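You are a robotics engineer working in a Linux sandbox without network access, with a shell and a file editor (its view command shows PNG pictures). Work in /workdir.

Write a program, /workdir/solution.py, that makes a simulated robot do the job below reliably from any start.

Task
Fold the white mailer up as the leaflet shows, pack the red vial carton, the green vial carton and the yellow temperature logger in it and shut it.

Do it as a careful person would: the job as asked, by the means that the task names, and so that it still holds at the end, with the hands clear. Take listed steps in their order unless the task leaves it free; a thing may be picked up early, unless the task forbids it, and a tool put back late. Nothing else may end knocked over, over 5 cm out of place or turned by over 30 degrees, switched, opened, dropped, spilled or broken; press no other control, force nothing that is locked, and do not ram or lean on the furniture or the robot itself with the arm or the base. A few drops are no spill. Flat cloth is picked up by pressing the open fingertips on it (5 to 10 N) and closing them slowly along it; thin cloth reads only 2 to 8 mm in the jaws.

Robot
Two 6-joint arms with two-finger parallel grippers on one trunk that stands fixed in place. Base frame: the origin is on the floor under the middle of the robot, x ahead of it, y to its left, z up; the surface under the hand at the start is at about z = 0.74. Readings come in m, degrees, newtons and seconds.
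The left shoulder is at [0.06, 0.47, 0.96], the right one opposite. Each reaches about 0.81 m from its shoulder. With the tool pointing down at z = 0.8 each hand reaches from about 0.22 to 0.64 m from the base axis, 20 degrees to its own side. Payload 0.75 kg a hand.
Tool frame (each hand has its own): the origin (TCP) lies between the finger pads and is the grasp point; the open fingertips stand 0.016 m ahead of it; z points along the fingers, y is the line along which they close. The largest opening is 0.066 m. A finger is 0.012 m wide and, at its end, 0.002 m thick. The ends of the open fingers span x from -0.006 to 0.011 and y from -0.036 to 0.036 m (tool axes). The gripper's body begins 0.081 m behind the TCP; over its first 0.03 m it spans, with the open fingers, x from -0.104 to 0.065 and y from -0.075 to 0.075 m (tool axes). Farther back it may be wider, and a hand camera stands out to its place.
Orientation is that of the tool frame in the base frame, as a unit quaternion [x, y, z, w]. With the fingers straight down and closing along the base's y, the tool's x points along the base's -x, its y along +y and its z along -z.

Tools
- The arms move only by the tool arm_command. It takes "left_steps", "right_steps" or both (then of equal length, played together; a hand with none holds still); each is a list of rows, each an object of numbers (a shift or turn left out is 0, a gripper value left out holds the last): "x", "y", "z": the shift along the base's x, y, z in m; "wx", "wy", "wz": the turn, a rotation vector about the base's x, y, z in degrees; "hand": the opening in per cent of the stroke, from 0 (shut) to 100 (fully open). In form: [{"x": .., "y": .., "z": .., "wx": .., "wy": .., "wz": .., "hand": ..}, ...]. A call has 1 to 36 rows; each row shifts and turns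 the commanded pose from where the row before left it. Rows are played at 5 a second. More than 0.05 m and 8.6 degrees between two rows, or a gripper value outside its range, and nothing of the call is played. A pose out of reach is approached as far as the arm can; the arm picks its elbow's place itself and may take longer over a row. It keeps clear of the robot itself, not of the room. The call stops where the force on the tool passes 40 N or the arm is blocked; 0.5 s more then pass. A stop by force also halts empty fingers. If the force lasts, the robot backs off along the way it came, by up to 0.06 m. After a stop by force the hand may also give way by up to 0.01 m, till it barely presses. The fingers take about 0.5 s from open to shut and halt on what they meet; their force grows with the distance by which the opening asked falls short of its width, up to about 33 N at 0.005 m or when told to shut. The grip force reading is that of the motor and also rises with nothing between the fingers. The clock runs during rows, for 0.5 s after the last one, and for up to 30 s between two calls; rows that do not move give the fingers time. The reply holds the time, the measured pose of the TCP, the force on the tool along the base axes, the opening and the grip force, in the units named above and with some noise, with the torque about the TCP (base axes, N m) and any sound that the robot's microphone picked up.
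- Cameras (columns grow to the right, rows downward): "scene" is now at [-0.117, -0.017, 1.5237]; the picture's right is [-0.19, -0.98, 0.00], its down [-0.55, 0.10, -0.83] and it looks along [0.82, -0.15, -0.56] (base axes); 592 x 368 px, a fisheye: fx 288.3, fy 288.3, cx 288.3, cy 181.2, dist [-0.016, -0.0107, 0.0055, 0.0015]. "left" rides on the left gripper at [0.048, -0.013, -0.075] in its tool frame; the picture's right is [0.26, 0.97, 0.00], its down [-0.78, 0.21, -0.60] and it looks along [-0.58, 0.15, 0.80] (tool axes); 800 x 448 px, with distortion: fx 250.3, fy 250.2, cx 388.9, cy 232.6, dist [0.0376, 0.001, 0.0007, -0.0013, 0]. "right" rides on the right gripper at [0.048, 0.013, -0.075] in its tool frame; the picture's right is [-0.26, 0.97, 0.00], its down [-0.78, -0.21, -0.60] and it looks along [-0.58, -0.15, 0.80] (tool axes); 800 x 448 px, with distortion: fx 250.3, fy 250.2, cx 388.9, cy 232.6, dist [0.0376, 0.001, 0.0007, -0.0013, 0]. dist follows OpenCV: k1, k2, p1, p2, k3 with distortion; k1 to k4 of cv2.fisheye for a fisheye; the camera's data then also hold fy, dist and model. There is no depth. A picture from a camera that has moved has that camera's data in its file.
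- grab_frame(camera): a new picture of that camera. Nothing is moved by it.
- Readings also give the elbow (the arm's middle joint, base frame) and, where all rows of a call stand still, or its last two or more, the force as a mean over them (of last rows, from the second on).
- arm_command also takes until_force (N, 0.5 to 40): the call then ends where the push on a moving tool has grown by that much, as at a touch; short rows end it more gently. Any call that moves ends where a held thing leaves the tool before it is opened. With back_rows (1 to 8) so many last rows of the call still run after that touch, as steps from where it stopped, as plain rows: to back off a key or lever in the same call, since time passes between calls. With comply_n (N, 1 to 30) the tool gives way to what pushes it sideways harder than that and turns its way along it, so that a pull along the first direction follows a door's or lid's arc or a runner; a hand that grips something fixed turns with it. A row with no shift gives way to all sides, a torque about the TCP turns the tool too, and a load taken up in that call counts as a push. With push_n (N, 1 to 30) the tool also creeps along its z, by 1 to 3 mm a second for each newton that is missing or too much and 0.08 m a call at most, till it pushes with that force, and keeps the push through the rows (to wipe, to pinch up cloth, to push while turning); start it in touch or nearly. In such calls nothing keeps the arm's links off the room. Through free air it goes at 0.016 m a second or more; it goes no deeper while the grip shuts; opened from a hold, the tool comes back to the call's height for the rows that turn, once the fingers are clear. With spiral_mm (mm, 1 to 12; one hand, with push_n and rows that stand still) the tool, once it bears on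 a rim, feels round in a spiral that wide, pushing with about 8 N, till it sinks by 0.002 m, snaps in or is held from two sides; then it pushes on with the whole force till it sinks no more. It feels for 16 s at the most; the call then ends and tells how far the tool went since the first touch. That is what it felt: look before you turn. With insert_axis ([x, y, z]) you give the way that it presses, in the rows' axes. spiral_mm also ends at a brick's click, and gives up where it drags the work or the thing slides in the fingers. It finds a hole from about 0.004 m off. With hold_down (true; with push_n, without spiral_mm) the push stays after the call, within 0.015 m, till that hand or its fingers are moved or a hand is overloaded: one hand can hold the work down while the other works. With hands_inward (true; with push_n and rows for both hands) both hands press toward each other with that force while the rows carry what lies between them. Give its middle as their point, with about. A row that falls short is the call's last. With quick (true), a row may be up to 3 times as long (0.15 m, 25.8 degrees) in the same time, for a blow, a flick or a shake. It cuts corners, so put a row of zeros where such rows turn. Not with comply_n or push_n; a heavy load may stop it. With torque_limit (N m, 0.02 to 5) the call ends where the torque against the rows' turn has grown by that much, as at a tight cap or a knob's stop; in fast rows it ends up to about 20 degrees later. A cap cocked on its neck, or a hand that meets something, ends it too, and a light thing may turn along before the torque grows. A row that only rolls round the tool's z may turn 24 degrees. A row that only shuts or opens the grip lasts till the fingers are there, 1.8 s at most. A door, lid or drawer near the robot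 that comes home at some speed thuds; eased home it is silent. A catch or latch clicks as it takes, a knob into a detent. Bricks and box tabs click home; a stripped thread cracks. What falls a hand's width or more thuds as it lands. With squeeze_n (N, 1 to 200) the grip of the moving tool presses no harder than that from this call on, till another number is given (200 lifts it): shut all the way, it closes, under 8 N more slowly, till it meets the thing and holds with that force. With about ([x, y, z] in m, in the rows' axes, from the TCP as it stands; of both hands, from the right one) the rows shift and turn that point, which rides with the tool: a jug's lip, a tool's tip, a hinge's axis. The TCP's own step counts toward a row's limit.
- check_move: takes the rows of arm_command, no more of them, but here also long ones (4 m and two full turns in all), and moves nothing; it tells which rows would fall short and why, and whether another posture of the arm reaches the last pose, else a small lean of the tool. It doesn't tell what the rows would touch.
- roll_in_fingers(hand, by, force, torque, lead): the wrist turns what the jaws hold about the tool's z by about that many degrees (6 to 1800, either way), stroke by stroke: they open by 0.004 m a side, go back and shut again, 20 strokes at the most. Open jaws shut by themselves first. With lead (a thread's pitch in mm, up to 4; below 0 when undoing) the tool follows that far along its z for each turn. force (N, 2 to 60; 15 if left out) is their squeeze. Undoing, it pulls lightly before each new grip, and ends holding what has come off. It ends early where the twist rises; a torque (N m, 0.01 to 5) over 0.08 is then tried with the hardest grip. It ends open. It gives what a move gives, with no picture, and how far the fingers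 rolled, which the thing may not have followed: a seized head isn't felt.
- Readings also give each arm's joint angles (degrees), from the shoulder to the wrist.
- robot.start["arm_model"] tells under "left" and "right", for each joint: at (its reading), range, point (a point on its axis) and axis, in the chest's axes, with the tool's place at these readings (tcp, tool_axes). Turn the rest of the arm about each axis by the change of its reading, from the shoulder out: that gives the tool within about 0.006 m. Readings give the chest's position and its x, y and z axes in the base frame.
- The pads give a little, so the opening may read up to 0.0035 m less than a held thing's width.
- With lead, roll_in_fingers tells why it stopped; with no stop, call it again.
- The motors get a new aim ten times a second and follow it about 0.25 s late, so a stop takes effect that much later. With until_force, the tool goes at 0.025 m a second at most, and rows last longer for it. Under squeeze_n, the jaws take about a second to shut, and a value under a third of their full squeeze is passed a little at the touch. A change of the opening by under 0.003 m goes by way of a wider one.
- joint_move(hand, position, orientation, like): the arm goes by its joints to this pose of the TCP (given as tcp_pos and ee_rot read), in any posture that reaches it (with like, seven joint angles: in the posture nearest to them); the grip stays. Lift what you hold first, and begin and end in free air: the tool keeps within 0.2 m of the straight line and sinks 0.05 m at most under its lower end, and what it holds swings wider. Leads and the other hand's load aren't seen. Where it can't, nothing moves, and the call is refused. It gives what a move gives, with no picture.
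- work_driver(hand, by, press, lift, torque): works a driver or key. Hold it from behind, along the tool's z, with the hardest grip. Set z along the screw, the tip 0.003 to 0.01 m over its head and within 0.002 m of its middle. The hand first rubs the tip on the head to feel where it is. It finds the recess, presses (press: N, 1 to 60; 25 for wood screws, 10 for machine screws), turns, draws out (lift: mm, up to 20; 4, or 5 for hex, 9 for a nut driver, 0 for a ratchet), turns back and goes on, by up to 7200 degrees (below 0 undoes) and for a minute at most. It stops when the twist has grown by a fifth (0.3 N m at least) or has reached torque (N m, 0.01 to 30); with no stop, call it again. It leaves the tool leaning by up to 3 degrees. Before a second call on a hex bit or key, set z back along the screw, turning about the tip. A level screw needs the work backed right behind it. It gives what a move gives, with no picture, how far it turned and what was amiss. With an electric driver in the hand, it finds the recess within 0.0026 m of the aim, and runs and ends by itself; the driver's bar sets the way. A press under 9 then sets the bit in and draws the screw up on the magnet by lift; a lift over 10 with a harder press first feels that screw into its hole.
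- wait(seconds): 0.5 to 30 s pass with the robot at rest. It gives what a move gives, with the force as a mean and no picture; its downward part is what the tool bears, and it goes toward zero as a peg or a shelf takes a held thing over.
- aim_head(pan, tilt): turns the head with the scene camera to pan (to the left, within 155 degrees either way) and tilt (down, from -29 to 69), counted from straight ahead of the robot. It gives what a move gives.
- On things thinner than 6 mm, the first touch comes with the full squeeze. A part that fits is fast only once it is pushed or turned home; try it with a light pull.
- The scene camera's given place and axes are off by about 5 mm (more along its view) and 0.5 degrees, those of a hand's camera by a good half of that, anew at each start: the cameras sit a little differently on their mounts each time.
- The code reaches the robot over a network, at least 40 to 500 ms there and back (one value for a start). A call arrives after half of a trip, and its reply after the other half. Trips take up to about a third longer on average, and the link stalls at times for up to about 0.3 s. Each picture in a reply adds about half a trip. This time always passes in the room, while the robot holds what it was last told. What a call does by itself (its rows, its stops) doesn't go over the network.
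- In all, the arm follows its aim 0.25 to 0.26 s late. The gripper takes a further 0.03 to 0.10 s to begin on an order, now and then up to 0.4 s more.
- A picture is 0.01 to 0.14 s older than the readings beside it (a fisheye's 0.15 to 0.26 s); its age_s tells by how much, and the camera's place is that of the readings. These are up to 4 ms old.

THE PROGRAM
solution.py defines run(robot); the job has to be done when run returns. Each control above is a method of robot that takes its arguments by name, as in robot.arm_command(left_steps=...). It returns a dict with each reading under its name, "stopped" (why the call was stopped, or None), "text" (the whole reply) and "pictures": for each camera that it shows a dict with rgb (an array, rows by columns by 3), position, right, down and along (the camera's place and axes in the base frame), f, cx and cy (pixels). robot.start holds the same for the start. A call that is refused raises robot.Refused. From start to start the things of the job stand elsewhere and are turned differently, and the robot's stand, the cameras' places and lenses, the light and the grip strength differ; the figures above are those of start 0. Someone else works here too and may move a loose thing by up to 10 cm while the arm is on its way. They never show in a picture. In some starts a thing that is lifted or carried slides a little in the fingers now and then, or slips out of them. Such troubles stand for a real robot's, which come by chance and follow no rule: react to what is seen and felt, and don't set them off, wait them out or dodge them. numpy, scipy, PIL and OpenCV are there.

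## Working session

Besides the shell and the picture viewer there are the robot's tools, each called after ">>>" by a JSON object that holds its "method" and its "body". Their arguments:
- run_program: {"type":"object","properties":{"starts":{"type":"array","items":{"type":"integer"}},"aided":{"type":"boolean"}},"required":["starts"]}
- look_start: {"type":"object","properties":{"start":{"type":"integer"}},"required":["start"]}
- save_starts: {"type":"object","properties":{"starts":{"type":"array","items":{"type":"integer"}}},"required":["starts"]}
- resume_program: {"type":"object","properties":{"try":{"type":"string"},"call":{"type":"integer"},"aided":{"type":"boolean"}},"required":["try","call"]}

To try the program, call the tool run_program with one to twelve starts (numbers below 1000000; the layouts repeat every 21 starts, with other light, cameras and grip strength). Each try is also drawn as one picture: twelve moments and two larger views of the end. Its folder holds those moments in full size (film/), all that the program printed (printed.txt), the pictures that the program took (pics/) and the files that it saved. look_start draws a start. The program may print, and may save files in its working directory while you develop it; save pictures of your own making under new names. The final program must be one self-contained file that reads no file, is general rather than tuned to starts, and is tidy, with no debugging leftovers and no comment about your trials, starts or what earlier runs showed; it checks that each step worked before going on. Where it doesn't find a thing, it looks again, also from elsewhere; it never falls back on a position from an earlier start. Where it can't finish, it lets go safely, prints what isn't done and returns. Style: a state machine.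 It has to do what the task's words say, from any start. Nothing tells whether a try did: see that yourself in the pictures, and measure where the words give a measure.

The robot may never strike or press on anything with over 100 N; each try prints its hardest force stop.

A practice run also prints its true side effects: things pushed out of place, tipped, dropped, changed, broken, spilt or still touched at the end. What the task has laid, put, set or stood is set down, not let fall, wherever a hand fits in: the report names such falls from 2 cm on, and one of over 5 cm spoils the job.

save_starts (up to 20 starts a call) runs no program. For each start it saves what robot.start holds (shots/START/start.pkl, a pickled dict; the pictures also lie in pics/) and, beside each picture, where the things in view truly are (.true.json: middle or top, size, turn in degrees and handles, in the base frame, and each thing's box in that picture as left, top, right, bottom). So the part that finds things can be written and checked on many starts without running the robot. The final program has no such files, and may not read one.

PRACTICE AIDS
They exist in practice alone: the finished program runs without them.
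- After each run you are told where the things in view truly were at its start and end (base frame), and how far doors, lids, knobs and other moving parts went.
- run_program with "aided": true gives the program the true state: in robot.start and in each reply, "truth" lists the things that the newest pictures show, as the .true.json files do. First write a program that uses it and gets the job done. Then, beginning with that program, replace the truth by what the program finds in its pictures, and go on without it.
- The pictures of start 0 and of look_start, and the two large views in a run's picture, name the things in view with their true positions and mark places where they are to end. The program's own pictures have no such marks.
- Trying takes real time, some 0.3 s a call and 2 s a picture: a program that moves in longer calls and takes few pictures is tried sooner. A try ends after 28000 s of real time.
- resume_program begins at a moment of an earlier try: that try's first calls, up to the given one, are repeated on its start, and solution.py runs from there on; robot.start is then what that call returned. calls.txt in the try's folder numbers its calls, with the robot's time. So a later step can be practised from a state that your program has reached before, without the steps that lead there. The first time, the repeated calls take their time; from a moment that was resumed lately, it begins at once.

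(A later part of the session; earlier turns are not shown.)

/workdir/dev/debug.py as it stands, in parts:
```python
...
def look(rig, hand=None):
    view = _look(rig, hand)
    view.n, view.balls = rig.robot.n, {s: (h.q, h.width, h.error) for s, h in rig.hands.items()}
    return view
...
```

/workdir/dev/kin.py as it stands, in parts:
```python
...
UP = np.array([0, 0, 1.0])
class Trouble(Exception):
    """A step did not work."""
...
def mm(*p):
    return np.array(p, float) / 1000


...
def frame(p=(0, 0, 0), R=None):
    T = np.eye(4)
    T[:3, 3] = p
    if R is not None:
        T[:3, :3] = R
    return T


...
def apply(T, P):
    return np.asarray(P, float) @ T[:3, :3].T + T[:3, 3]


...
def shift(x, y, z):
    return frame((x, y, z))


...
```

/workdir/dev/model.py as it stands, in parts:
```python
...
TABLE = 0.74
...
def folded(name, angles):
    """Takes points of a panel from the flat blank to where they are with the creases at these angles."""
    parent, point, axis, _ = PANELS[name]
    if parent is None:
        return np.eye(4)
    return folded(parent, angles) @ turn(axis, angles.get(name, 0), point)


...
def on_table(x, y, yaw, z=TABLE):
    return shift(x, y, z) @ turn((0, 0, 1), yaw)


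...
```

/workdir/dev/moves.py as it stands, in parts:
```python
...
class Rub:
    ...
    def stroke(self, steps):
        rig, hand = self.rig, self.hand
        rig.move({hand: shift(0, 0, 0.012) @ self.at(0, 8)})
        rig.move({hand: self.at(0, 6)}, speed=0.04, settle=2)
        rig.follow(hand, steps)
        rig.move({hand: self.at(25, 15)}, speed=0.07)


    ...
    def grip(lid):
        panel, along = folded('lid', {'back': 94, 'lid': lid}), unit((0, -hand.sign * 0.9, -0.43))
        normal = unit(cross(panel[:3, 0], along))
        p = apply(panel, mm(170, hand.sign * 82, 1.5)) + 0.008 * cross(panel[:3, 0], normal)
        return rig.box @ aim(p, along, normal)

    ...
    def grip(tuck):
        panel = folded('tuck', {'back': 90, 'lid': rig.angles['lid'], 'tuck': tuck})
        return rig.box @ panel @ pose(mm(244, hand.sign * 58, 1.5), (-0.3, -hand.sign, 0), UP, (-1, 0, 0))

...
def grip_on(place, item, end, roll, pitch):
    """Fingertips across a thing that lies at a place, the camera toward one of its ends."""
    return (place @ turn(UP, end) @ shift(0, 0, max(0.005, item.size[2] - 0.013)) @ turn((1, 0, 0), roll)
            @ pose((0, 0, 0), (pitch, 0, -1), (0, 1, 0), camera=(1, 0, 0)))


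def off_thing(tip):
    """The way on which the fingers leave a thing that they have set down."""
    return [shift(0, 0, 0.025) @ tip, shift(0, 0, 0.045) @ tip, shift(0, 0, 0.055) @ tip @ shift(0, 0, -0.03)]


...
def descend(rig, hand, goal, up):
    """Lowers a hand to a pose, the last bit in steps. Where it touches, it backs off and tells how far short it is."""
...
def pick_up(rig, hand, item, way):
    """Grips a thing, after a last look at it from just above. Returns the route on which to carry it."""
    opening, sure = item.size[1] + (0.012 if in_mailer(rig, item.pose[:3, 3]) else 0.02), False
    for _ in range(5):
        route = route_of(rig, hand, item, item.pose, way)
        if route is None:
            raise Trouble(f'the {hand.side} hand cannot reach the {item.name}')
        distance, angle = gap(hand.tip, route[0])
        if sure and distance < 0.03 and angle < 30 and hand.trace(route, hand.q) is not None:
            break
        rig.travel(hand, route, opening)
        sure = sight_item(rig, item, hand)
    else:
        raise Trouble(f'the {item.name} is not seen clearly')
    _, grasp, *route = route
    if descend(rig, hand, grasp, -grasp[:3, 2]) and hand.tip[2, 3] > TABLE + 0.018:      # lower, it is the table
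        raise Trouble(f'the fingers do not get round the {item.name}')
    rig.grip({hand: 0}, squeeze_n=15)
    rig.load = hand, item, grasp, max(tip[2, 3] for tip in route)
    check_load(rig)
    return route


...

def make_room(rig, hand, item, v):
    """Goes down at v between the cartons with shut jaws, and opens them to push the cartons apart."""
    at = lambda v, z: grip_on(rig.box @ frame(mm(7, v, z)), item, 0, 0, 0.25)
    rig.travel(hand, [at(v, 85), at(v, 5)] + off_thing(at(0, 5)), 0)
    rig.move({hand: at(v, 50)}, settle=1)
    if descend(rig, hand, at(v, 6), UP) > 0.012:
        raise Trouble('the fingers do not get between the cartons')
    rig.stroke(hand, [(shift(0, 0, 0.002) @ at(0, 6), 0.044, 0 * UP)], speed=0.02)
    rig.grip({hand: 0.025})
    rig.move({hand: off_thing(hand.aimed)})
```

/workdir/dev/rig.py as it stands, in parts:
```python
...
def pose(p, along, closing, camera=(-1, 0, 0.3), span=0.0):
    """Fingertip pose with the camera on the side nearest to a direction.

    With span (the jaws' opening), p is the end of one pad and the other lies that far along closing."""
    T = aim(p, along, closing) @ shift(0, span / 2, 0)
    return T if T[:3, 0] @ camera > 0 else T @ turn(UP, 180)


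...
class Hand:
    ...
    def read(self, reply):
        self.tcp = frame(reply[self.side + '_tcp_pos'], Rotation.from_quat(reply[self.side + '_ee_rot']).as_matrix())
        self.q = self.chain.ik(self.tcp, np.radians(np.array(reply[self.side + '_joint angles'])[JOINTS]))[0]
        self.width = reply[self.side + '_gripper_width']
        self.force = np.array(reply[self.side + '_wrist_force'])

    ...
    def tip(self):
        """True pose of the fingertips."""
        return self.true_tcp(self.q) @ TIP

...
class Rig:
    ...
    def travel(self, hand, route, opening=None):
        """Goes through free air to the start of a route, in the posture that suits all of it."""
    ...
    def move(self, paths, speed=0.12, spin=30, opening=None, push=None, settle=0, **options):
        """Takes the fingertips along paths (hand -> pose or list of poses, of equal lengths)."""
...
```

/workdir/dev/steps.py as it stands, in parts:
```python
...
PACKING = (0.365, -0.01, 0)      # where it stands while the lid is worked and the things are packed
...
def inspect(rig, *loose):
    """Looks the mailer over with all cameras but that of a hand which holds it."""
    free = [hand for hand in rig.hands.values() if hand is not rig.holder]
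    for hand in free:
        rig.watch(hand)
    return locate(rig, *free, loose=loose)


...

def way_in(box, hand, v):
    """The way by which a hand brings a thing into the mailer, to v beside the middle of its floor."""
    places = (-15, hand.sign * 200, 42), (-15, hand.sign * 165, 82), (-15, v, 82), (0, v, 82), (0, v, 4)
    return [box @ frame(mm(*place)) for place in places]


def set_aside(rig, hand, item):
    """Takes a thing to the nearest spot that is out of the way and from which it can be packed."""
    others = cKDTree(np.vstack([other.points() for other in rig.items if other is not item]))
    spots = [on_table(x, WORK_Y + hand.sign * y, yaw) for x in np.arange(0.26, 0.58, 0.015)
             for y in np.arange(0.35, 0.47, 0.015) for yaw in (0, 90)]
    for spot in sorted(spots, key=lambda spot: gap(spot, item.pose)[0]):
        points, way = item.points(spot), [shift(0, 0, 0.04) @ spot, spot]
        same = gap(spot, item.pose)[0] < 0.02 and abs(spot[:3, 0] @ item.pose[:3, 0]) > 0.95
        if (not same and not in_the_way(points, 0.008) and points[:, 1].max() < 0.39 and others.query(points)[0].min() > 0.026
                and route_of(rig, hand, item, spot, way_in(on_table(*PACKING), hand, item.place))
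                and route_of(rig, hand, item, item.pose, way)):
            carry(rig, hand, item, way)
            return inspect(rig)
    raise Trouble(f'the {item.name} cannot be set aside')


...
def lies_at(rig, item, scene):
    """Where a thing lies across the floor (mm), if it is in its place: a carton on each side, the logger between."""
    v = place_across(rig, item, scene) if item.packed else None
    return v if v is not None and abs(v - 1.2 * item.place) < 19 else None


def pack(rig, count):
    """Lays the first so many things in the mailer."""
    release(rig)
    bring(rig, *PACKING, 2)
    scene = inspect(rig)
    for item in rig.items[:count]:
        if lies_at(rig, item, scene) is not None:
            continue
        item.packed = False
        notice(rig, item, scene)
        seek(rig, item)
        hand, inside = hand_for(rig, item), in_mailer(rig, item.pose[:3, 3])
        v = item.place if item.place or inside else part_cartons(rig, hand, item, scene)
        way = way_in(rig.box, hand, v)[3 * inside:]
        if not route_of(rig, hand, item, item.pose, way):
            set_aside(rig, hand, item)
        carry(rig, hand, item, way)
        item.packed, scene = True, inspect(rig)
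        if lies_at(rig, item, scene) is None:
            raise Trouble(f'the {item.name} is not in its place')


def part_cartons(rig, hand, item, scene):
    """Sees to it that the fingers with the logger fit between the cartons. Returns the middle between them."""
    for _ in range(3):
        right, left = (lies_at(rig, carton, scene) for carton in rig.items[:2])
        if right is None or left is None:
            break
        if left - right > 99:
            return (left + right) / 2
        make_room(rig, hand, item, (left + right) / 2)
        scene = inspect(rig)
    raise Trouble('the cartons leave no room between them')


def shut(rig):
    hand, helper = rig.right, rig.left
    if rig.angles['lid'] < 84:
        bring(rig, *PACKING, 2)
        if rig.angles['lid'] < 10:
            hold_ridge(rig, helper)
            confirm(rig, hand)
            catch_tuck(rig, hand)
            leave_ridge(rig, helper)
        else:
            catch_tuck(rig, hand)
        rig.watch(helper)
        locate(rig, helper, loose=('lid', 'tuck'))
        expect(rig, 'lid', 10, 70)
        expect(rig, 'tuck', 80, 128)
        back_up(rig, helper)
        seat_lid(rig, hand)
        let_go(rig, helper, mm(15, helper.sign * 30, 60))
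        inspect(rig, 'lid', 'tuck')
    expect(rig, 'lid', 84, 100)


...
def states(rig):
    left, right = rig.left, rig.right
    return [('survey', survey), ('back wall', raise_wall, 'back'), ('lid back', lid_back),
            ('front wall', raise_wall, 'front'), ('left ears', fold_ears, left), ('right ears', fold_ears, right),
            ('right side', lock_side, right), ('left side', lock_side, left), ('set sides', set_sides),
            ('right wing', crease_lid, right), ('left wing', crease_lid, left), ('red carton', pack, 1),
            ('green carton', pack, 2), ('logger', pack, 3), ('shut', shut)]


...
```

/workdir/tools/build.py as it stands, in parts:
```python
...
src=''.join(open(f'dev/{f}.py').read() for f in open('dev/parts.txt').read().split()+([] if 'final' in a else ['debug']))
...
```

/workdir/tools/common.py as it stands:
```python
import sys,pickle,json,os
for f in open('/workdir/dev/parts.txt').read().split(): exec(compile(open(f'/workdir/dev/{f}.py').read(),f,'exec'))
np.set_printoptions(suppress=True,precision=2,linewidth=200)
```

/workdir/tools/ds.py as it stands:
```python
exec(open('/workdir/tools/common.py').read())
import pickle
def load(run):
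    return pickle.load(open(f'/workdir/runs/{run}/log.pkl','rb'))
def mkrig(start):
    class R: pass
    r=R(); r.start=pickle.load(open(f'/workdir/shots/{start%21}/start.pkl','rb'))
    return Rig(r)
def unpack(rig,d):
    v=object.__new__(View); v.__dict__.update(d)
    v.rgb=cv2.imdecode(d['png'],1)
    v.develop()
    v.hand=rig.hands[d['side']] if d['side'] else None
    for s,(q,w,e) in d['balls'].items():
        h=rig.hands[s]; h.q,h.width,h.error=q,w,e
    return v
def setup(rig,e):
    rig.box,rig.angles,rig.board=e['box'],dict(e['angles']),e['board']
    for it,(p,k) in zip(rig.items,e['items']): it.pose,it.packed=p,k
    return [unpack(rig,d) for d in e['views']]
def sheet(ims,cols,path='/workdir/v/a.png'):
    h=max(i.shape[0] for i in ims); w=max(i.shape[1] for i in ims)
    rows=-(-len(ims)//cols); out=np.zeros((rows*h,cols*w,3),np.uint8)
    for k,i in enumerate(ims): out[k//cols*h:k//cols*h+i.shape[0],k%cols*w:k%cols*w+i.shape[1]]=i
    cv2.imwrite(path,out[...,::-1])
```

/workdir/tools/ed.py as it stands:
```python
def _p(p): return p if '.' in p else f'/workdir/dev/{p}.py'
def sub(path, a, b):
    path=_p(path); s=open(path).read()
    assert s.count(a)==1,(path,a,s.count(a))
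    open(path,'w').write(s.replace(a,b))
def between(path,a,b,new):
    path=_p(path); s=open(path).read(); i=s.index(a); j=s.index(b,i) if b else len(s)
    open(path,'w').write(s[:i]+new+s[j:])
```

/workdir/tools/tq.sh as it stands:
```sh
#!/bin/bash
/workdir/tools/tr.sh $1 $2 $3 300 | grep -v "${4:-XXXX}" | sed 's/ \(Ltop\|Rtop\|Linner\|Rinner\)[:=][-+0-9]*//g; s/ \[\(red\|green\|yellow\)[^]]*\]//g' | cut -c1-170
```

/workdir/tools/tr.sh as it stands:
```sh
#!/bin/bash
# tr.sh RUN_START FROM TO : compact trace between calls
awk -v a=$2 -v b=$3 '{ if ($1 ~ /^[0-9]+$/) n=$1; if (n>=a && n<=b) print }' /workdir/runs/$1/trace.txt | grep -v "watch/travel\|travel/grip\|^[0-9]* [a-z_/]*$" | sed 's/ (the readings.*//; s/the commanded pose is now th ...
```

```bash
cd /workdir; python3 - <<'E'
exec(open('/workdir/tools/ed.py').read())
s=open('dev/moves.py').read()
i=s.index('def make_room')
s=s[:i]+'''def over_floor(rig, u, v, z):
    """Fingertips inside the mailer, leaning off the lid."""
    return rig.box @ pose(mm(u, v, z), (0.25, 0, -1), (0, 1, 0), camera=(1, 0, 0))


def make_room(rig, hand, v):
    """Goes down at v between the cartons with shut jaws, and opens them to push the cartons apart."""
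    at = lambda v, z: over_floor(rig, 2, v, z)
    rig.travel(hand, [at(v, 90), at(v, 10)] + off_thing(at(0, 10)), 0)
    rig.move({hand: at(v, 55)}, settle=1)
    if descend(rig, hand, at(v, 15), UP) > 0.012:
        raise Trouble('the fingers do not get between the cartons')
    rig.stroke(hand, [(at(0, 18), 0.044, 0 * UP)], speed=0.02)
    rig.grip({hand: 0.025})
    rig.move({hand: off_thing(hand.aimed)})


def draw_in(rig, hand, v, goal):
    """Presses the shut fingertips on a carton that lies at v, and slides it across the floor to a goal."""
    at = lambda v, z: over_floor(rig, 0, v, z)
    v, way = np.clip(v, -62, 62), goal - v
    rig.travel(hand, [at(v, 95), at(v, 35), at(v + way, 35)] + off_thing(at(v + way, 35)), 0)
    rig.move({hand: at(v, 44)}, speed=0.07, settle=2)
    rig.move({hand: at(v, 35)}, speed=0.012, push={hand: -5 * UP})
    rig.move({hand: at(v + way, 35)}, speed=0.015, push={hand: 2 * np.sign(way) * rig.box[:3, 1] - 5 * UP})
    rig.move({hand: shift(0, 0, 0.008) @ hand.tip})
    rig.move({hand: off_thing(hand.aimed)})
'''
open('dev/moves.py','w').write(s)
sub('steps','''    return v if v is not None and abs(v - 1.2 * item.place) < 19 else None''','''    return v if v is not None and abs(v - 1.3 * item.place) < 24 else None''')
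sub('steps','''        if left - right > 99:
            return (left + right) / 2
        make_room(rig, hand, item, (left + right) / 2)''','''        if left - right > 90:
            return (left + right) / 2
        make_room(rig, hand, (left + right) / 2)''')
sub('steps','part_cartons(rig, hand, item, scene)\n        way','part_cartons(rig, hand, scene)\n        way')
sub('steps','def part_cartons(rig, hand, item, scene)','def part_cartons(rig, hand, scene)')
sub('steps','''def shut(rig):''','''def clear_sides(rig):
    """Slides the cartons in from the side walls, where the lid's wings come down."""
    pack(rig, len(rig.items))
    scene = rig.look()
    for carton, hand in zip(rig.items, (rig.right, rig.left)):
        for limit in (48, 51, 53, 55):
            v = lies_at(rig, carton, scene)
            if v is None:
                raise Trouble(f'the {carton.name} is not in its place')
            if abs(v) < limit:
                break
            draw_in(rig, hand, v, carton.place)
            scene = inspect(rig)
        else:
            raise Trouble(f'the {carton.name} does not come away from the wall')


def shut(rig):''')
sub('steps',"('logger', pack, 3), ('shut', shut)]","('logger', pack, 3), ('clear sides', clear_sides), ('shut', shut)]")
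E
sed -n 160,198p dev/debug.py; cat tools/build.py
```

```text
        if isinstance(o, type) and o.__module__ == Rig.__module__: return o.__name__
        if isinstance(o, Counted): return 'ROBOT'
    def reducer_override(s, o):
        if isinstance(o, View): return (int, ())
        if type(o).__module__ == Rig.__module__ and not isinstance(o, (type, Counted)): return (object.__new__, (type(o),), o.__dict__)
        return NotImplemented


class Stop(BaseException): pass


def enter(rig, name, troubled):
    STATE[0] = name
    rig.reply = {k: v for k, v in rig.reply.items() if k != 'pictures'}
    with open(f'ck_{rig.robot.n}.pkl', 'wb') as f: _P(f).dump((rig.robot.n, rig, name, TRUTH, troubled))
    note(f"== {name} @{rig.robot.n} t{rig.reply['time']:.0f}")
    if troubled: print(f'@{rig.robot.n}', end=' '); TROUBLES.append(name)
    if name == STOP_AT or len(TROUBLES) > MOST: raise Stop


def run(robot):
    c, rig = Counted(robot), None
    try:
        if RESUME is None:
            rig, index, troubled = Rig(c), 0, False
            for t in robot.start.get('truth') or []: TRUTH[t['name'].replace('white mailer ', '')] = dict(t, n=0)
        else:
            class U(pickle.Unpickler):
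                def persistent_load(s, n): return c if n == 'ROBOT' else globals()[n]
            c.n, rig, name, truth, troubled = U(io.BytesIO(base64.b64decode(RESUME))).load()
            TRUTH.update(truth)
            index = [s[0] for s in states(rig)].index(name)
        work(rig, index, troubled)
    except Stop: pass
    except Exception: print(_tb.format_exc()[-900:])
    finally:
        print('END', STATE[0], c.n, ' '.join(f"{short(NAMES[n])}={t['now']:.0f}" for n, t in TRUTH.items() if n in NAMES and 'now' in t), f'cpu {_time.process_time():.0f}')
        open('trace.txt', 'w').write('\n'.join(TRACE) + '\n')
        pickle.dump(dict(log=LOG, rows=ROWS, errors={s: h.error for s, h in rig.hands.items()}, arm=robot.start.get('arm_model')), open('log.pkl', 'wb'))
import sys,base64,os
os.chdir('/workdir')
# build.py [final] [cheat] [stop=NAME] [runs/X/ck_N.pkl]
a=sys.argv[1:]
src=''.join(open(f'dev/{f}.py').read() for f in open('dev/parts.txt').read().split()+([] if 'final' in a else ['debug']))
if 'cheat' not in a: src=src.replace('CHEAT = True','CHEAT = False')
for x in a:
    if x.endswith('.pkl'): src=src.replace('RESUME = None','RESUME = %r'%base64.b64encode(open(x,'rb').read()).decode())
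    if x.startswith('stop='): src=src.replace('STOP_AT = None','STOP_AT = %r'%x[5:])
    if x.endswith('.py'): src+=open(x).read()
open('solution.py','w').write(src); compile(src,'s','exec')
```

```bash
cd /workdir; python3 - <<'E'
exec(open('/workdir/tools/ed.py').read())
sub('steps','left - right > 90','left - right > 98')
sub('moves','(at(0, 18), 0.044, 0 * UP)','(at(0, 18), 0.049, 0 * UP)')
sub('debug','STOP_AT = None\n','STOP_AT = None\nFROM = None\n')
sub('debug',".index(name)",".index(FROM or name)")
s=open('tools/build.py').read()
s=s.replace("    if x.endswith('.py')","    if x.startswith('from='): src=src.replace('FROM = None','FROM = %r'%x[5:])\n    if x.endswith('.py')")
open('tools/build.py','w').write(s)
E
python3 tools/build.py "from=clear sides" runs/089_start20/ck_827.pkl
```

```text
(no output)
```

>>> {"method": "resume_program", "body": {"try": "089_start20", "call": 827, "aided": true}}

```text
start 20: the program ran to its end; ended at 1607 s after 266 calls; force stops 0; side effects: none; picture: runs/095_start20/film.png
truly, at the start (base frame, m): white mailer middle [0.279, -0.088, 0.741], turned -56.0 degrees; red vial carton middle [0.24, 0.24, 0.756], turned -61.0 degrees; white mailer inside top [0.282, -0.086, 0.743], turned -56.0 degrees; green vial carton middle [0.397, 0.252, 0.756], turned -93.0 degrees; yellow temperature logger middle [0.439, -0.444, 0.749], turned -76.0 degrees; white mailer left lid wing middle [0.36, 0.094, 0.741], turned to 0.0 degrees (shut 90.0, open 0.0); white mailer tuck flap middle [0.486, 0.052, 0.741], turned to -0.0 degrees (shut 90.0, open 0.0); white mailer right outer wall middle [0.349, -0.192, 0.741], turned to -0.0 degrees (shut 90.0, open 0.0); white mailer lid middle [0.419,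 0.007, 0.741], turned to -0.0 degrees (shut 90.0, open 0.0); white mailer left back ear middle [0.285, 0.053, 0.741], turned to 0.0 degrees (shut 90.0, open 0.0); white mailer right wall top middle [0.368, -0.221, 0.741], turned to 0.0 degrees (shut 90.0, open 0.0); white mailer right back ear middle [0.412, -0.135, 0.741], turned to 0.0 degrees (shut 90.0, open 0.0); white mailer right front ear middle [0.273, -0.229, 0.741], turned to -0.0 degrees (shut 90.0, open 0.0); white mailer back wall middle [0.35, -0.04, 0.741], turned to -0.0 degrees (shut 90.0, open 0.0); white mailer front wall middle [0.208, -0.136, 0.741], turned to 0.0 degrees (shut 90.0, open 0.0); white mailer right inner wall middle [0.388, -0.249, 0.741], turned to 0.0 degrees (shut 90.0, open 0.0)
truly, at the end (base frame, m): white mailer left wall top middle [0.385, 0.077, 0.804], turned to 93.5 degrees (shut 90.0, open 0.0); white mailer left outer wall middle [0.385, 0.08, 0.773], turned to 89.6 degrees (shut 90.0, open 0.0); white mailer right wall top middle [0.381, -0.103, 0.804], turned to 94.6 degrees (shut 90.0, open 0.0); white mailer left lid wing middle [0.386, 0.068, 0.779], turned to 90.7 degrees (shut 90.0, open 0.0); white mailer left inner wall middle [0.385, 0.073, 0.773], turned to 85.9 degrees (shut 90.0, open 0.0); white mailer right outer wall middle [0.381, -0.107, 0.773], turned to 89.6 degrees (shut 90.0, open 0.0); white mailer right lid wing middle [0.382, -0.095, 0.779], turned to 89.6 degrees (shut 90.0, open 0.0); white mailer right inner wall middle [0.381, -0.1, 0.773], turned to 84.8 degrees (shut 90.0, open 0.0); white mailer lid middle [0.383, -0.013, 0.802], turned to 91.3 degrees (shut 90.0, open 0.0); white mailer front wall middle [0.328, -0.012, 0.773],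 turned to 89.1 degrees (shut 90.0, open 0.0); white mailer back wall middle [0.436, -0.014, 0.773], turned to 91.2 degrees (shut 90.0, open 0.0); spare grid tray middle [0.548, 0.68, 0.914], turned -90.0 degrees
truly, parts that move: white mailer left lid wing turns from 90 (shut) to 0 (open) degrees: 0 at the start, 0 to 92.2 on the way, 90.7 at the end; white mailer tuck flap turns from 90 (shut) to 0 (open) degrees: -0 at the start, -0 to 115.9 on the way, 88.3 at the end; white mailer right outer wall turns from 90 (shut) to 0 (open) degrees: -0 at the start, -0 to 89.6 on the way, 89.6 at the end; white mailer lid turns from 90 (shut) to 0 (open) degrees: -0 at the start, -46 to 91.3 on the way, 91.3 at the end; white mailer left back ear turns from 90 (shut) to 0 (open) degrees: 0 at the start, 0 to 90.4 on the way, 89.5 at the end; white mailer right wall top turns from 90 (shut) to 0 (open) degrees: 0 at the start, 0 to 94.8 on the way, 94.6 at the end; white mailer right back ear turns from 90 (shut) to 0 (open) degrees: 0 at the start, 0 to 89.5 on the way, 89.5 at the end; white mailer right front ear turns from 90 (shut) to 0 (open) degrees: -0 at the start, -0 to 89.5 on the way, 89.5 at the end
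clear sides: the green vial carton does not come away from the wall
@939 END shut 1093 Lwing=91 tuck=88 Router=90 lid=91 Lbe=90 Rtop=95 Rbe=90 Rfe=90 back=91 front=89 Rinner=85 Rwing=90 Louter=90 Ltop=94 Linner=86 Lfe=90 cpu 17
```

```bash
cd /workdir; grep -v "travel\|watch" runs/095_start20/trace.txt | sed 's/ \(Ltop\|Rtop\|Linner\|Rinner\)[:=][-+0-9]*//g' | cut -c1-210 | head -60
```

```text
== clear sides @827 t1230
  #0 q0.88 box 363,-13,1 moved -0,-0,0  ERR -3,-1,-0.0
  # across red v -52.60978207204673
  # across green 54.89290108421674
  # across yello -2.733359233518454
  # across red v -52.60978207204673
836 clear_sides/draw_in R -1,-52,43 off -1,0,-1 F 1,2,6 w0.0
837 draw_in/settle R -1,-53,40 off -1,-0,-4 F 5,9,-2 w0.0
838 draw_in/settle R -1,-53,41 off -1,-1,-3 F 0,2,-7 w0.0
839 clear_sides/draw_in R -1,-54,36 off -1,-2,1 F -0,1,20 w0.0
840 clear_sides/draw_in R -2,-34,39 off -2,6,4 F -4,-9,13 w0.0 [white 367,-6,1,-89,0] [red 369,-55,24,-171,23] [green 370,52,19,166,0] [yellow 367,-9,12,2,0]
841 clear_sides/draw_in R -4,-35,40 off -2,-2,-7 F 0,-2,-6 w0.0 [red 370,-63,19,-171,0]
842 clear_sides/draw_in R -11,-35,123 off -2,-1,-8 F 1,0,-7 w0.0
  #1 q0.89 box 364,-7,1 moved 1,7,-0  ERR -3,-0,-0.2
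  # across red v -53.05372158782178
852 clear_sides/draw_in R -1,-53,43 off -1,-0,-1 F 2,3,5 w0.1
853 draw_in/settle R -1,-53,42 off -1,-0,-2 F 3,6,-4 w0.1
854 draw_in/settle R 0,-54,42 off 0,-1,-2 F 1,4,-3 w0.1
855 clear_sides/draw_in R -0,-55,36 off -0,-2,1 F -2,-2,19 w0.1
856 clear_sides/draw_in R -1,-34,39 off -1,6,4 F -4,-9,13 w0.1 [white 368,1,1,-89,0] [red 370,-48,24,-172,24] [green 371,59,19,166,0] [yellow 368,-2,12,2,0]
857 clear_sides/draw_in R -4,-36,40 off -2,-1,-8 F 1,1,-8 w0.1 [red 371,-57,19,-172,0]
858 clear_sides/draw_in R -11,-36,123 off -2,-2,-8 F 0,-1,-7 w0.1
  #2 q0.87 box 365,-0,1 moved 1,6,-0  ERR -3,-1,0.0
  # across red v -53.10118323980139
868 clear_sides/draw_in R -1,-53,42 off -1,0,-2 F 1,3,5 w0.0
869 draw_in/settle R -1,-53,41 off -1,0,-3 F 5,7,-3 w0.0
870 draw_in/settle R -1,-54,42 off -1,-1,-2 F -2,-3,-6 w0.0
871 clear_sides/draw_in R -1,-54,36 off -1,-1,1 F -2,-3,17 w0.0
872 clear_sides/draw_in R -2,-35,39 off -2,5,4 F -3,-10,14 w0.0 [white 368,8,1,-89,0] [red 370,-43,23,-172,19] [green 372,66,19,166,0] [yellow 369,5,12,2,0]
873 clear_sides/draw_in R -4,-36,39 off -2,-1,-7 F 2,1,-6 w0.0 [red 371,-49,19,-172,0]
874 clear_sides/draw_in R -11,-36,121 off -2,-1,-10 F -0,-1,-6 w0.0
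  #3 q0.87 box 366,7,1 moved 1,7,-0  ERR -2,-1,-0.2
  # across red v -52.804101768718475
  # across green 53.62973137402746
883 clear_sides/draw_in L -1,53,43 off -1,-1,-1 F 2,-4,4 w0.0
884 draw_in/settle L 1,54,42 off 1,1,-2 F 2,-6,-3 w0.0
885 draw_in/settle L -1,55,42 off -1,2,-2 F 1,-2,-6 w0.0
886 clear_sides/draw_in L -0,55,35 off -0,1,0 F 1,-1,15 w0.0
887 clear_sides/draw_in L -8,38,26 off -8,-2,-9 F -4,6,3 w0.0 [green 368,63,19,164,90]
888 clear_sides/draw_in L -11,40,24 off -3,2,-9 F 6,-10,-0 w0.0 [green 368,65,19,164,90]
889 clear_sides/draw_in L -17,41,110 off -1,3,-8 F -1,2,-7 w0.0 [green 367,67,19,163,90]
  #4 q0.87 box 366,8,1 moved -0,1,0  ERR -2,-1,-0.1
  # across green 52.8868482291815
898 clear_sides/draw_in L 0,53,43 off 0,0,-1 F 2,-4,4 w0.1
899 draw_in/settle L 0,54,42 off 0,1,-2 F 3,-5,-3 w0.1
900 draw_in/settle L -1,54,42 off -1,1,-2 F -3,5,-5 w0.1
901 clear_sides/draw_in L -1,53,36 off -1,-0,1 F -1,-1,16 w0.1
902 clear_sides/draw_in L -8,33,34 off -8,-7,-1 F -6,8,9 w0.1 [green 363,54,25,163,129]
903 clear_sides/draw_in L -10,35,34 off -2,2,-7 F -2,4,-5 w0.1 [green 363,59,25,163,122]
904 clear_sides/draw_in L -17,35,118 off -2,2,-8 F -1,1,-7 w0.1 [green 366,69,19,164,90]
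  #5 q0.88 box 366,9,1 moved -0,1,-0  ERR -2,-0,-0.1
  # across green 55.26008836707531
914 clear_sides/draw_in L -1,55,43 off -1,0,-1 F 3,-2,4 w0.0
915 clear_sides/draw_in L -2,56,36 off -2,1,1 F -6,10,15 w0.0
916 clear_sides/draw_in L -8,33,34 off -8,-7,-1 F -6,8,9 w0.0 [green 362,55,25,164,133]
917 clear_sides/draw_in L -11,35,34 off -3,2,-8 F 6,-11,-7 w0.0 [white 367,12,1,-89,0] [red 370,-46,19,-172,0] [green 361,57,26,164,136] [yellow 368,9,12,2,0]
918 clear_sides/draw_in L -17,36,118 off -2,2,-8 F -1,2,-6 w0.0 [green 365,72,19,166,90]
  #6 q0.87 box 365,11,1 moved -1,2,-0  ERR -2,-1,-0.1
  # across green 55.74725668274708
928 clear_sides/draw_in L -0,55,42 off -0,-1,-2 F 3,-3,4 w0.0
```

```bash
cd /workdir
grep -n "place" dev/track.py dev/rig.py dev/model.py dev/debug.py tools/dry.py | grep -v "places\|place_across" ; grep -n "class Item" -A22 dev/*.py | cut -d- -f3- 
```

```text
dev/track.py:6:    """Points round all panels of the flat blank: panel, place, tangent, outward normal, and crease (-1 if cut)."""
dev/track.py:254:    """The pixels of a thing (the thickest patch of its colour on the table, and its label) and their place; or None."""
dev/track.py:321:    place = max(fits, key=lambda fit: fit[1])[0]
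dev/track.py:322:    item.pose = place if place[:3, 0] @ item.pose[:3, 0] > 0 else place @ turn(UP, 180)
dev/rig.py:310:        place = pose((x, hand.sign * max(abs(y), 0.22), 0.95), (0.05, -hand.sign * 0.88, -0.47), (1, 0, 0), UP)
dev/rig.py:311:        if gap(hand.tip, place)[0] > 0.03 or gap(hand.tip, place)[1] > 8:
dev/rig.py:312:            self.travel(hand, [place], STROKE)
dev/model.py:94:    """Rough place of the flat blank in a picture, by laying its shape over the table's plane; or None."""
dev/model.py:122:    def __init__(self, name, size, place, hue, spread, vivid):
dev/model.py:124:        self.place = place      # where it is laid across the floor of the mailer, mm to the left of the middle
dev/model.py:129:    def points(self, place=None):
dev/model.py:131:        return apply(self.pose if place is None else place, np.stack(np.meshgrid(*steps), -1).reshape(-1, 3) * self.size)
dev/debug.py:18:short = lambda n: n.replace('left ', 'L').replace('right ', 'R').replace('front ear', 'fe').replace('back ear', 'be')
dev/debug.py:57:            for t in r.get('truth') or []: TRUTH[t['name'].replace('white mailer ', '')] = dict(t, n=s.n)
dev/debug.py:186:            for t in robot.start.get('truth') or []: TRUTH[t['name'].replace('white mailer ', '')] = dict(t, n=0)
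dev/model.py:119:class Item:
    """A box-shaped thing; its frame lies on the table under its middle, with x along its length."""

    def __init__(self, name, size, place, hue, spread, vivid):
        self.name, self.size = name, mm(*size)
        self.place = place      # where it is laid across the floor of the mailer, mm to the left of the middle
        self.hue, self.spread, self.vivid = hue, spread, vivid
        self.pose = None
        self.packed = False

    def points(self, place=None):
        steps = [np.linspace(-0.5, 0.5, 5), np.linspace(-0.5, 0.5, 3), np.linspace(0, 1, 3)]
        return apply(self.pose if place is None else place, np.stack(np.meshgrid(*steps), -1).reshape(-1, 3) * self.size)
```

```bash
cd /workdir; python3 - <<'E'
exec(open('/workdir/tools/ed.py').read())
s=open('dev/moves.py').read()
i=s.index('def over_floor')
s=s[:i]+'''def make_room(rig, hand, v):
    """Goes down at v between the cartons with shut jaws, and opens them to push the cartons apart."""
    at = lambda v, z: rig.box @ pose(mm(5, v, z), (0.25, 0, -1), (0, 1, 0), camera=(1, 0, 0))
    rig.travel(hand, [at(v, 90), at(v, 10)] + off_thing(at(0, 10)), 0)
    rig.move({hand: at(v, 55)}, settle=1)
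    if descend(rig, hand, at(v, 16), UP) > 0.012:
        raise Trouble('the fingers do not get between the cartons')
    rig.stroke(hand, [(at(1, 20), 0.044, 0 * UP)], speed=0.02)
    rig.grip({hand: 0.025})
    rig.move({hand: off_thing(hand.aimed)})
'''
open('dev/moves.py','w').write(s)
sub('moves','shift(0, 0, max(0.005, item.size[2] - 0.013))','shift(0, 0, max(item.size[2] / 2, item.size[2] - 0.013))')
sub('moves',"hand.tip[2, 3] > TABLE + 0.018:      # lower, it is the table","hand.tip[2, 3] > TABLE + 0.018:      # lower, it is the table")
between('steps','def clear_sides','def shut','')
sub('steps',"('clear sides', clear_sides), ","")
sub('steps','left - right > 98','left - right > 91')
between('steps','def way_in','def set_aside','''def way_in(box, hand, item, v):
    """The way by which a hand brings a thing into the mailer, to v beside the middle of its floor."""
    u = -6 if item.place else 5      # so the leaning fingers that hold the logger meet the cartons at their middles
    places = (-15, hand.sign * 200, 42), (-15, hand.sign * 165, 82), (-15, v, 82), (u, v, 82), (u, v, 6)
    return [box @ frame(mm(*place)) for place in places]


''')
sub('steps','way_in(on_table(*PACKING), hand, item.place)','way_in(on_table(*PACKING), hand, item, item.place)')
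sub('steps','way_in(rig.box, hand, v)','way_in(rig.box, hand, item, v)')
E
grep -n "way_in\|def between" -A1 dev/steps.py tools/ed.py | head -30; grep -n "^== " runs/089_start12/trace.txt | tail -12;  grep -n "^== " runs/089_start26/trace.txt | tail -8; tools/tq.sh 089_start26 440 500 "travel\|watch"
```

```text
dev/steps.py:93:def way_in(box, hand, item, v):
dev/steps.py-94-    """The way by which a hand brings a thing into the mailer, to v beside the middle of its floor."""
--
dev/steps.py:109:                and route_of(rig, hand, item, spot, way_in(on_table(*PACKING), hand, item, item.place))
dev/steps.py-110-                and route_of(rig, hand, item, item.pose, way)):
--
dev/steps.py:303:        way = way_in(rig.box, hand, item, v)[3 * inside:]
dev/steps.py-304-        if not route_of(rig, hand, item, item.pose, way):
--
tools/ed.py:6:def between(path,a,b,new):
tools/ed.py-7-    path=_p(path); s=open(path).read(); i=s.index(a); j=s.index(b,i) if b else len(s)
490:== set sides @538 t800
516:== right wing @569 t844
548:== right wing @602 t906
574:== left wing @631 t955
598:== red carton @658 t997
634:== green carton @698 t1052
663:== logger @728 t1093
716:== shut @779 t1167
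763:== shut @828 t1246
797:== shut @865 t1302
829:== shut @902 t1361
858:== shut @932 t1408
263:== left ears @288 t432
312:== right ears @343 t526
348:== right side @383 t602
395:== left side @434 t682
426:== left side @466 t728
455:== left side @495 t772
485:== left side @525 t818
513:== left side @553 t862
  #34 q0.94 box 381,-42,-2 moved -0,2,0  ERR 6,-1,-0.2 
447 stand_inside/lower L -10,289,200 off -1,0,1 F 6,-1,-4 w66.1 R -1,-25,17 off -1,-0,-3 F 1,0,3 w39.8
448 lower/settle R -1,-26,17 off -1,-1,-3 F -2,-2,-6 w39.8
449 take_hold/stand_inside L -10,288,200 off -1,0,1 F 5,-1,-4 w66.1 R 1,-25,8 off 1,-0,-2 F -3,-3,4 w39.8
450 stand_inside/bear_down R 1,-26,4 off 1,-1,-1 F 1,2,25 w39.8 lid=-46
  #35 q0.96 box 381,-41,-2 moved -0,1,0  ERR 6,0,-0.1 
454 lock_side/rub_side L -2,200,15 off -2,0,-2 F -8,8,3 w66.1
455 lock_side/rub_side L -2,199,6 off -2,1,1 F -10,12,11 w66.2 R 1,-28,4 off 1,-1,-1 F 1,0,24 w39.8
456 rub_side/settle L -1,197,6 off -1,-0,1 F -15,15,15 w66.2 R 1,-28,4 off 1,-1,-1 F 0,0,25 w39.8
457 rub_side/settle L -0,197,6 off -0,-0,1 F -4,6,22 w66.2
458 lock_side/rub_side L -4,153,89 off -4,1,-7 F -1,3,-8 w66.2 Louter=27
459 lock_side/rub_side L -0,193,64 off -0,1,-3 F 10,-10,-3 w66.1 Louter=6
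  #36 q0.95 box 381,-40,-2 moved 0,1,0 Louter=8 ERR 6,1,0.1 
464 lock_side/lift_side L -1,223,36 off -1,0,-0 F -8,3,5 w66.1
465 lift_side/settle L 1,223,36 off 1,-0,-1 F -7,2,6 w66.1
<466> lock_side/lift_side stopped in row 4 (left hand): the force on the tool passed its limit at 40 N
466 lock_side/lift_side L 3,211,34 off 3,116,-61 F -2,-2,2 w65.1 R 0,-28,4 off 1,-1,-1 F -2,-3,3 w40.0
!! stopped in row 4 (left hand): the force on the tool passed its limit at 40 N
== left side @466 t728
468 back_off/resume L 3,211,34 off -0,0,0 F -4,2,3 w66.0
470 recover/back_off L 3,271,72 off 1,-0,-2 F 9,-3,-7 w65.9
471 recover/back_off L 3,272,101 off 1,1,-2 F 10,-2,-7 w65.9
472 back_off/grip L 2,273,102 off -0,2,-2 F 7,-1,-6 w65.9 R 1,-28,5 off 0,1,0 F 1,1,2 w30.3 [white 379,-41,1,-91,0]
473 recover/back_off R -1,-46,70 off -1,-1,-5 F 9,9,-4 w30.0
474 recover/back_off R -1,-47,100 off -1,-2,-6 F -2,-2,-7 w30.0
  #37 q0.95 box 385,-41,-1 moved 4,-1,0 lid=-46 tuck=0 Lfe=91 Lbe=93 Louter=8 Lwing=5 Router=89 Rwing=-0 ERR 6,-0,-0.1
485 stand_inside/lower R -0,-25,18 off -0,0,-2 F 3,2,4 w39.9
486 lower/settle R -1,-26,17 off -1,-1,-3 F -4,-4,-5 w39.9
487 take_hold/stand_inside R -1,-26,8 off -1,-1,-2 F -4,-4,4 w39.9
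488 stand_inside/bear_down R -1,-26,4 off -1,-1,-1 F -3,-3,26 w39.9
  #38 q0.95 box 385,-41,-1 moved 0,1,0  ERR 6,0,0.1 
493 lock_side/lift_side L -1,224,35 off -1,1,-1 F -8,4,6 w65.9
494 lift_side/settle L 1,222,35 off 1,-1,-1 F 2,0,4 w65.9
<495> lock_side/lift_side stopped in row 4 (left hand): the force on the tool passed its limit at 40 N
495 lock_side/lift_side L 5,207,34 off 5,112,-61 F 0,-3,-0 w65.6
!! stopped in row 4 (left hand): the force on the tool passed its limit at 40 N
== left side @495 t772
496 back_off/resume R -1,-26,4 off 0,0,0 F 1,2,3 w39.9
497 back_off/resume L 5,207,34 off -0,-0,0 F -5,2,2 w65.6
499 recover/back_off L 4,267,72 off 1,0,-2 F 9,-3,-8 w66.1
500 recover/back_off L 4,267,103 off 0,0,-1 F 9,-3,-7 w66.1
```

```bash
cd /workdir; tools/tq.sh 089_start20 20 135 "travel\|watch\|back_off" | head -70; echo; tools/tq.sh 089_start19 250 264 "travel\|watch\|back_off";  echo; tools/tq.sh 089_start18 462 474 "travel\|watch\|back_off"
```

```text
  #0 q0.88 box 276,-88,34 moved 0,-1,-0  ERR -2,2,-0.0 
27 bring/slide L 48,72,5 off 0,1,0 F -5,11,10 w0.2 R -48,-71,6 off -0,-1,1 F -8,-8,10 w0.1
28 slide/settle L 48,70,5 off -0,-0,0 F -8,12,10 w0.2
29 bring/slide L 48,70,5 off 0,-1,1 F -6,7,18 w0.2 R -47,-71,5 off 1,-1,1 F -5,-6,23 w0.1
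<30> bring/slide stopped in row 3 (right hand): the force on the tool passed its limit at 40 N
30 bring/slide L 50,69,6 off -104,42,2 F 3,-2,1 w0.2 R -42,-68,8 off -30,-61,4 F 2,3,2 w0.1 [white 281,-89,1,-57,0]
!! stopped in row 3 (right hand): the force on the tool passed its limit at 40 N
== back wall @30 t42
  #1 q0.85 box 277,-86,33 moved 1,1,-1 front=2 back=2 lid=-2 tuck=0 Lfe=-6 Lbe=2 Louter=2 Lwing=0 Rfe=3 Rbe=2 Router=3 Rwing=1 ERR -3,3,0.1 
  #2 q0.87 box 278,-87,33 moved 1,-1,-0  ERR -3,2,0.0 
53 bring/slide L 46,72,5 off -0,1,0 F -7,10,9 w0.0 R -46,-71,5 off 1,0,0 F -7,-5,8 w0.0
54 slide/settle L 46,69,6 off -0,-2,1 F 1,-1,5 w0.0 R -45,-71,5 off 1,0,-0 F -5,-7,9 w0.0
55 bring/slide L 46,69,5 off -0,-2,1 F -1,-4,12 w0.0 R -45,-71,5 off 2,0,1 F -6,-3,15 w0.0
<56> bring/slide stopped in row 5 (right hand): the force on the tool passed its limit at 40 N
56 bring/slide L 70,63,5 off -82,32,1 F 4,-3,-2 w0.0 R -35,-62,9 off -21,-53,5 F 1,2,1 w0.0 [white 294,-80,2,-63,0]
!! stopped in row 5 (right hand): the force on the tool passed its limit at 40 N
== back wall @56 t82
  #3 q0.90 box 290,-74,27 moved 17,4,-6 front=2 back=2 lid=-2 tuck=1 Lfe=3 Lbe=2 Louter=2 Lwing=0 Rfe=3 Rbe=2 Router=3 Rwing=1 ERR -3,3,-0.0 
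  #4 q0.86 box 291,-75,27 moved 1,-1,-0  ERR -3,2,-0.1 
79 bring/slide L 38,76,6 off -1,1,1 F -8,11,10 w0.0 R -39,-76,5 off -0,-0,0 F -7,-7,9 w0.0
80 slide/settle L 39,74,5 off -0,-2,0 F -6,6,8 w0.0 R -38,-76,5 off 1,0,0 F -6,-6,9 w0.0
81 bring/slide L 39,74,5 off 0,-2,1 F -7,3,15 w0.0 R -37,-75,5 off 1,0,1 F -5,-8,22 w0.0
<82> bring/slide stopped in row 4 (right hand): the force on the tool passed its limit at 40 N
82 bring/slide L 47,71,6 off -80,21,2 F 8,-6,-1 w0.0 R -33,-72,8 off -7,-48,4 F 2,3,2 w0.0 [white 299,-74,1,-65,0]
!! stopped in row 4 (right hand): the force on the tool passed its limit at 40 N
== back wall @82 t121
  #5 q0.93 box 294,-70,24 moved 5,3,-3 front=3 back=2 lid=-2 tuck=1 Lfe=2 Lbe=2 Louter=2 Lwing=0 Rfe=3 Rbe=3 Router=3 Rwing=1 ERR -3,2,0.0
  #6 q0.88 box 295,-70,24 moved 1,-1,-0  ERR -2,2,-0.1
105 bring/slide L 35,78,5 off -1,1,0 F -8,11,10 w0.2 R -35,-77,5 off -0,0,0 F -7,-6,9 w0.0 [white 299,-72,1,-66,0]
106 bring/slide L 35,77,5 off -0,-0,1 F -4,9,20 w0.2 R -35,-78,5 off 0,-0,1 F -9,-7,20 w0.0
<107> bring/slide stopped in row 7 (right hand): the force on the tool passed its limit at 40 N
107 bring/slide L 77,68,5 off -40,11,1 F 9,-6,1 w0.2 R -25,-59,8 off 3,-28,4 F 3,3,-0 w0.0 [white 318,-58,1,-78,0]
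!! stopped in row 7 (right hand): the force on the tool passed its limit at 40 N
== back wall @107 t160
  #7 q0.96 box 313,-54,12 moved 23,8,-13 front=2 back=1 lid=-1 tuck=1 Lfe=1 Lbe=1 Louter=1 Lwing=0 Rfe=2 Rbe=2 Router=3 Rwing=1 ERR -4,1,-0.1 
  #8 q0.87 box 313,-54,12 moved 1,-1,-0  ERR -3,1,-0.1 
130 bring/slide L 16,84,5 off -1,1,0 F -8,11,10 w0.1 R -17,-83,5 off 0,-0,0 F -8,-8,10 w0.0
131 slide/settle L 17,83,5 off -0,-0,-0 F -11,12,10 w0.1 R -16,-83,5 off 1,0,0 F -6,-7,7 w0.0 [white 318,-55,1,-78,0]
132 bring/slide L 17,83,4 off 0,-1,0 F -7,8,18 w0.1 R -15,-83,5 off 2,1,1 F -2,-4,18 w0.0
133 bring/slide L 65,83,4 off -1,1,0 F -15,8,19 w0.1 R -21,-65,5 off 6,-5,1 F 3,-11,15 w0.0 [white 333,-43,1,-94,0]
134 bring/slide L 14,84,4 off -2,0,-3 F 9,-7,-6 w0.1 R -10,-86,6 off -0,-1,-2 F -2,1,-6 w0.0
135 bring/slide L 14,85,41 off -3,2,-9 F 2,-3,-7 w0.1 R -18,-85,47 off -0,-1,-3 F 6,5,-8 w0.0

253 hold/lower R -83,-35,5 off -1,-0,-1 F -5,-9,10 w29.5
254 lower/settle R -83,-35,5 off -1,-0,-1 F -5,-8,7 w29.5
  #18 q0.95 box 354,-38,-4 moved 0,0,0  ERR -1,1,0.6 
259 raise_wall/rub_ear L -86,115,17 off -2,0,-1 F -6,10,4 w66.0
260 raise_wall/rub_ear L -86,112,4 off -2,-0,-1 F -8,11,9 w66.0
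261 rub_ear/settle L -85,112,4 off -1,-1,-1 F 1,-1,-5 w66.0
262 rub_ear/settle L -84,113,4 off 0,1,-1 F 5,-9,-6 w66.0
<263> raise_wall/rub_ear stopped in row 8 (right hand): the force on the tool passed its limit at 40 N
263 raise_wall/rub_ear L -83,102,20 off 1,22,-18 F 3,-6,1 w66.1 R -82,-37,4 off 0,-2,-1 F -3,-5,5 w29.9 [white 356,-42,2,-95,0] Lfe=22
!! stopped in row 8 (right hand): the force on the tool passed its limit at 40 N
== front wall @263 t418

463 lock_side/roll_side R 1,-98,79 off 1,-1,-3 F -5,-6,1 w0.0 Router=84
464 lock_side/roll_side R 1,-75,45 off 1,2,1 F -7,-5,4 w41.4 Router=90
465 lock_side/roll_side R -0,-77,12 off -0,2,-1 F -6,-6,5 w35.0
466 lock_side/roll_side L -0,40,7 off 0,1,2 F -1,2,24 w40.0 R -1,-87,13 off -1,5,-5 F 12,17,-8 w8.4
469 lock_side/roll_side R -2,-88,13 off -2,4,-2 F 2,6,11 w9.0
470 lock_side/roll_side
<471> lock_side/roll_side heard: click, click
471 lock_side/roll_side L -0,39,7 off 0,0,2 F -0,-0,24 w40.0 R -2,-87,12 off -2,5,-0 F -2,4,18 w9.0
472 lock_side/roll_side L -0,39,7 off 0,0,2 F -2,1,26 w40.0 R -1,-88,12 off 0,-0,-3 F -1,-3,-10 w8.9
<473> roll_side/grip stopped in row 1 (left hand): the force on the tool passed its limit at 40 N
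473 roll_side/grip L -0,39,7 off 1,0,2 F 4,-6,4 w39.8
!! stopped in row 1 (left hand): the force on the tool passed its limit at 40 N
== right side @473 t614
```

```bash
cd /workdir; python3 - <<'E'
exec(open('/workdir/tools/ds.py').read())
import glob
for r in sorted(glob.glob('runs/08[49]_start*')):
    L=load(r[5:])['log']
    out=[]
    for e in L:
        if e['kind']=='track' and e['state'].endswith(' side') and 'loose' in e and len(e['loose'])==3 and 'got' in e:
            side=e['state'].split()[0]; s=1 if side=='left' else -1
            a=e['got'][1]; T={NAME:t['now'] for NAME,t in e['truth'].items() if 'now' in t}
            tr={side+' outer':T.get(side+' outer wall',0),side+' top':T.get(side+' wall top',0),side+' inner':T.get(side+' inner wall',0)}
            h=lambda a:apply(folded(side+' inner',a),mm(0,s*224,0))[2]*1e3
            if a[side+' outer']<15: out.append(f"{side[0]} est {h(a):.0f} true {h(tr):.0f}")
    print(r[5:],' | '.join(out))
E
```

```text
084_start0 r est 21 true 20 | l est 21 true 21
084_start1 r est 22 true 20 | l est 23 true 21
084_start10 r est 22 true 20
084_start11 r est 21 true 21
084_start2 r est 25 true 23 | l est 25 true 27
084_start3 r est 1 true 2 | r est -0 true 0 | r est 2 true 2 | r est 18 true 19 | l est 21 true 21
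084_start4 r est 25 true 24 | l est 24 true 23
084_start5 r est 22 true 21 | l est 27 true 23
084_start6 r est 21 true 21 | l est 28 true 27
084_start7 r est 10 true 10 | r est 22 true 22 | l est 21 true 23
084_start8 r est 2 true 2 | r est 7 true 7 | r est 19 true 20 | l est 10 true 9 | l est 23 true 22
084_start9 r est 20 true 20 | l est 24 true 24
089_start12 r est 1 true 1 | r est 1 true 1 | r est 20 true 20 | l est 10 true 10 | l est 22 true 22
089_start13 r est 19 true 19 | l est 1 true 1 | l est -0 true 0 | l est 3 true 3 | l est 19 true 20
089_start14 r est 23 true 22 | l est 26 true 25
089_start15 r est 21 true 20 | l est 21 true 19
089_start16 r est 21 true 20 | l est 25 true 24
089_start17 r est 1 true 1 | r est 2 true 1 | r est 23 true 22 | l est 22 true 22
089_start18 r est 22 true 21 | l est 23 true 22
089_start19 r est 25 true 25 | l est 10 true 10 | l est 23 true 23
089_start20 r est 22 true 20 | l est 24 true 23
089_start26 r est 21 true 22 | l est 26 true 23
089_start30 r est 19 true 19 | l est 19 true 19
089_start31 r est 20 true 18 | l est 9 true 8 | l est 21 true 21
```

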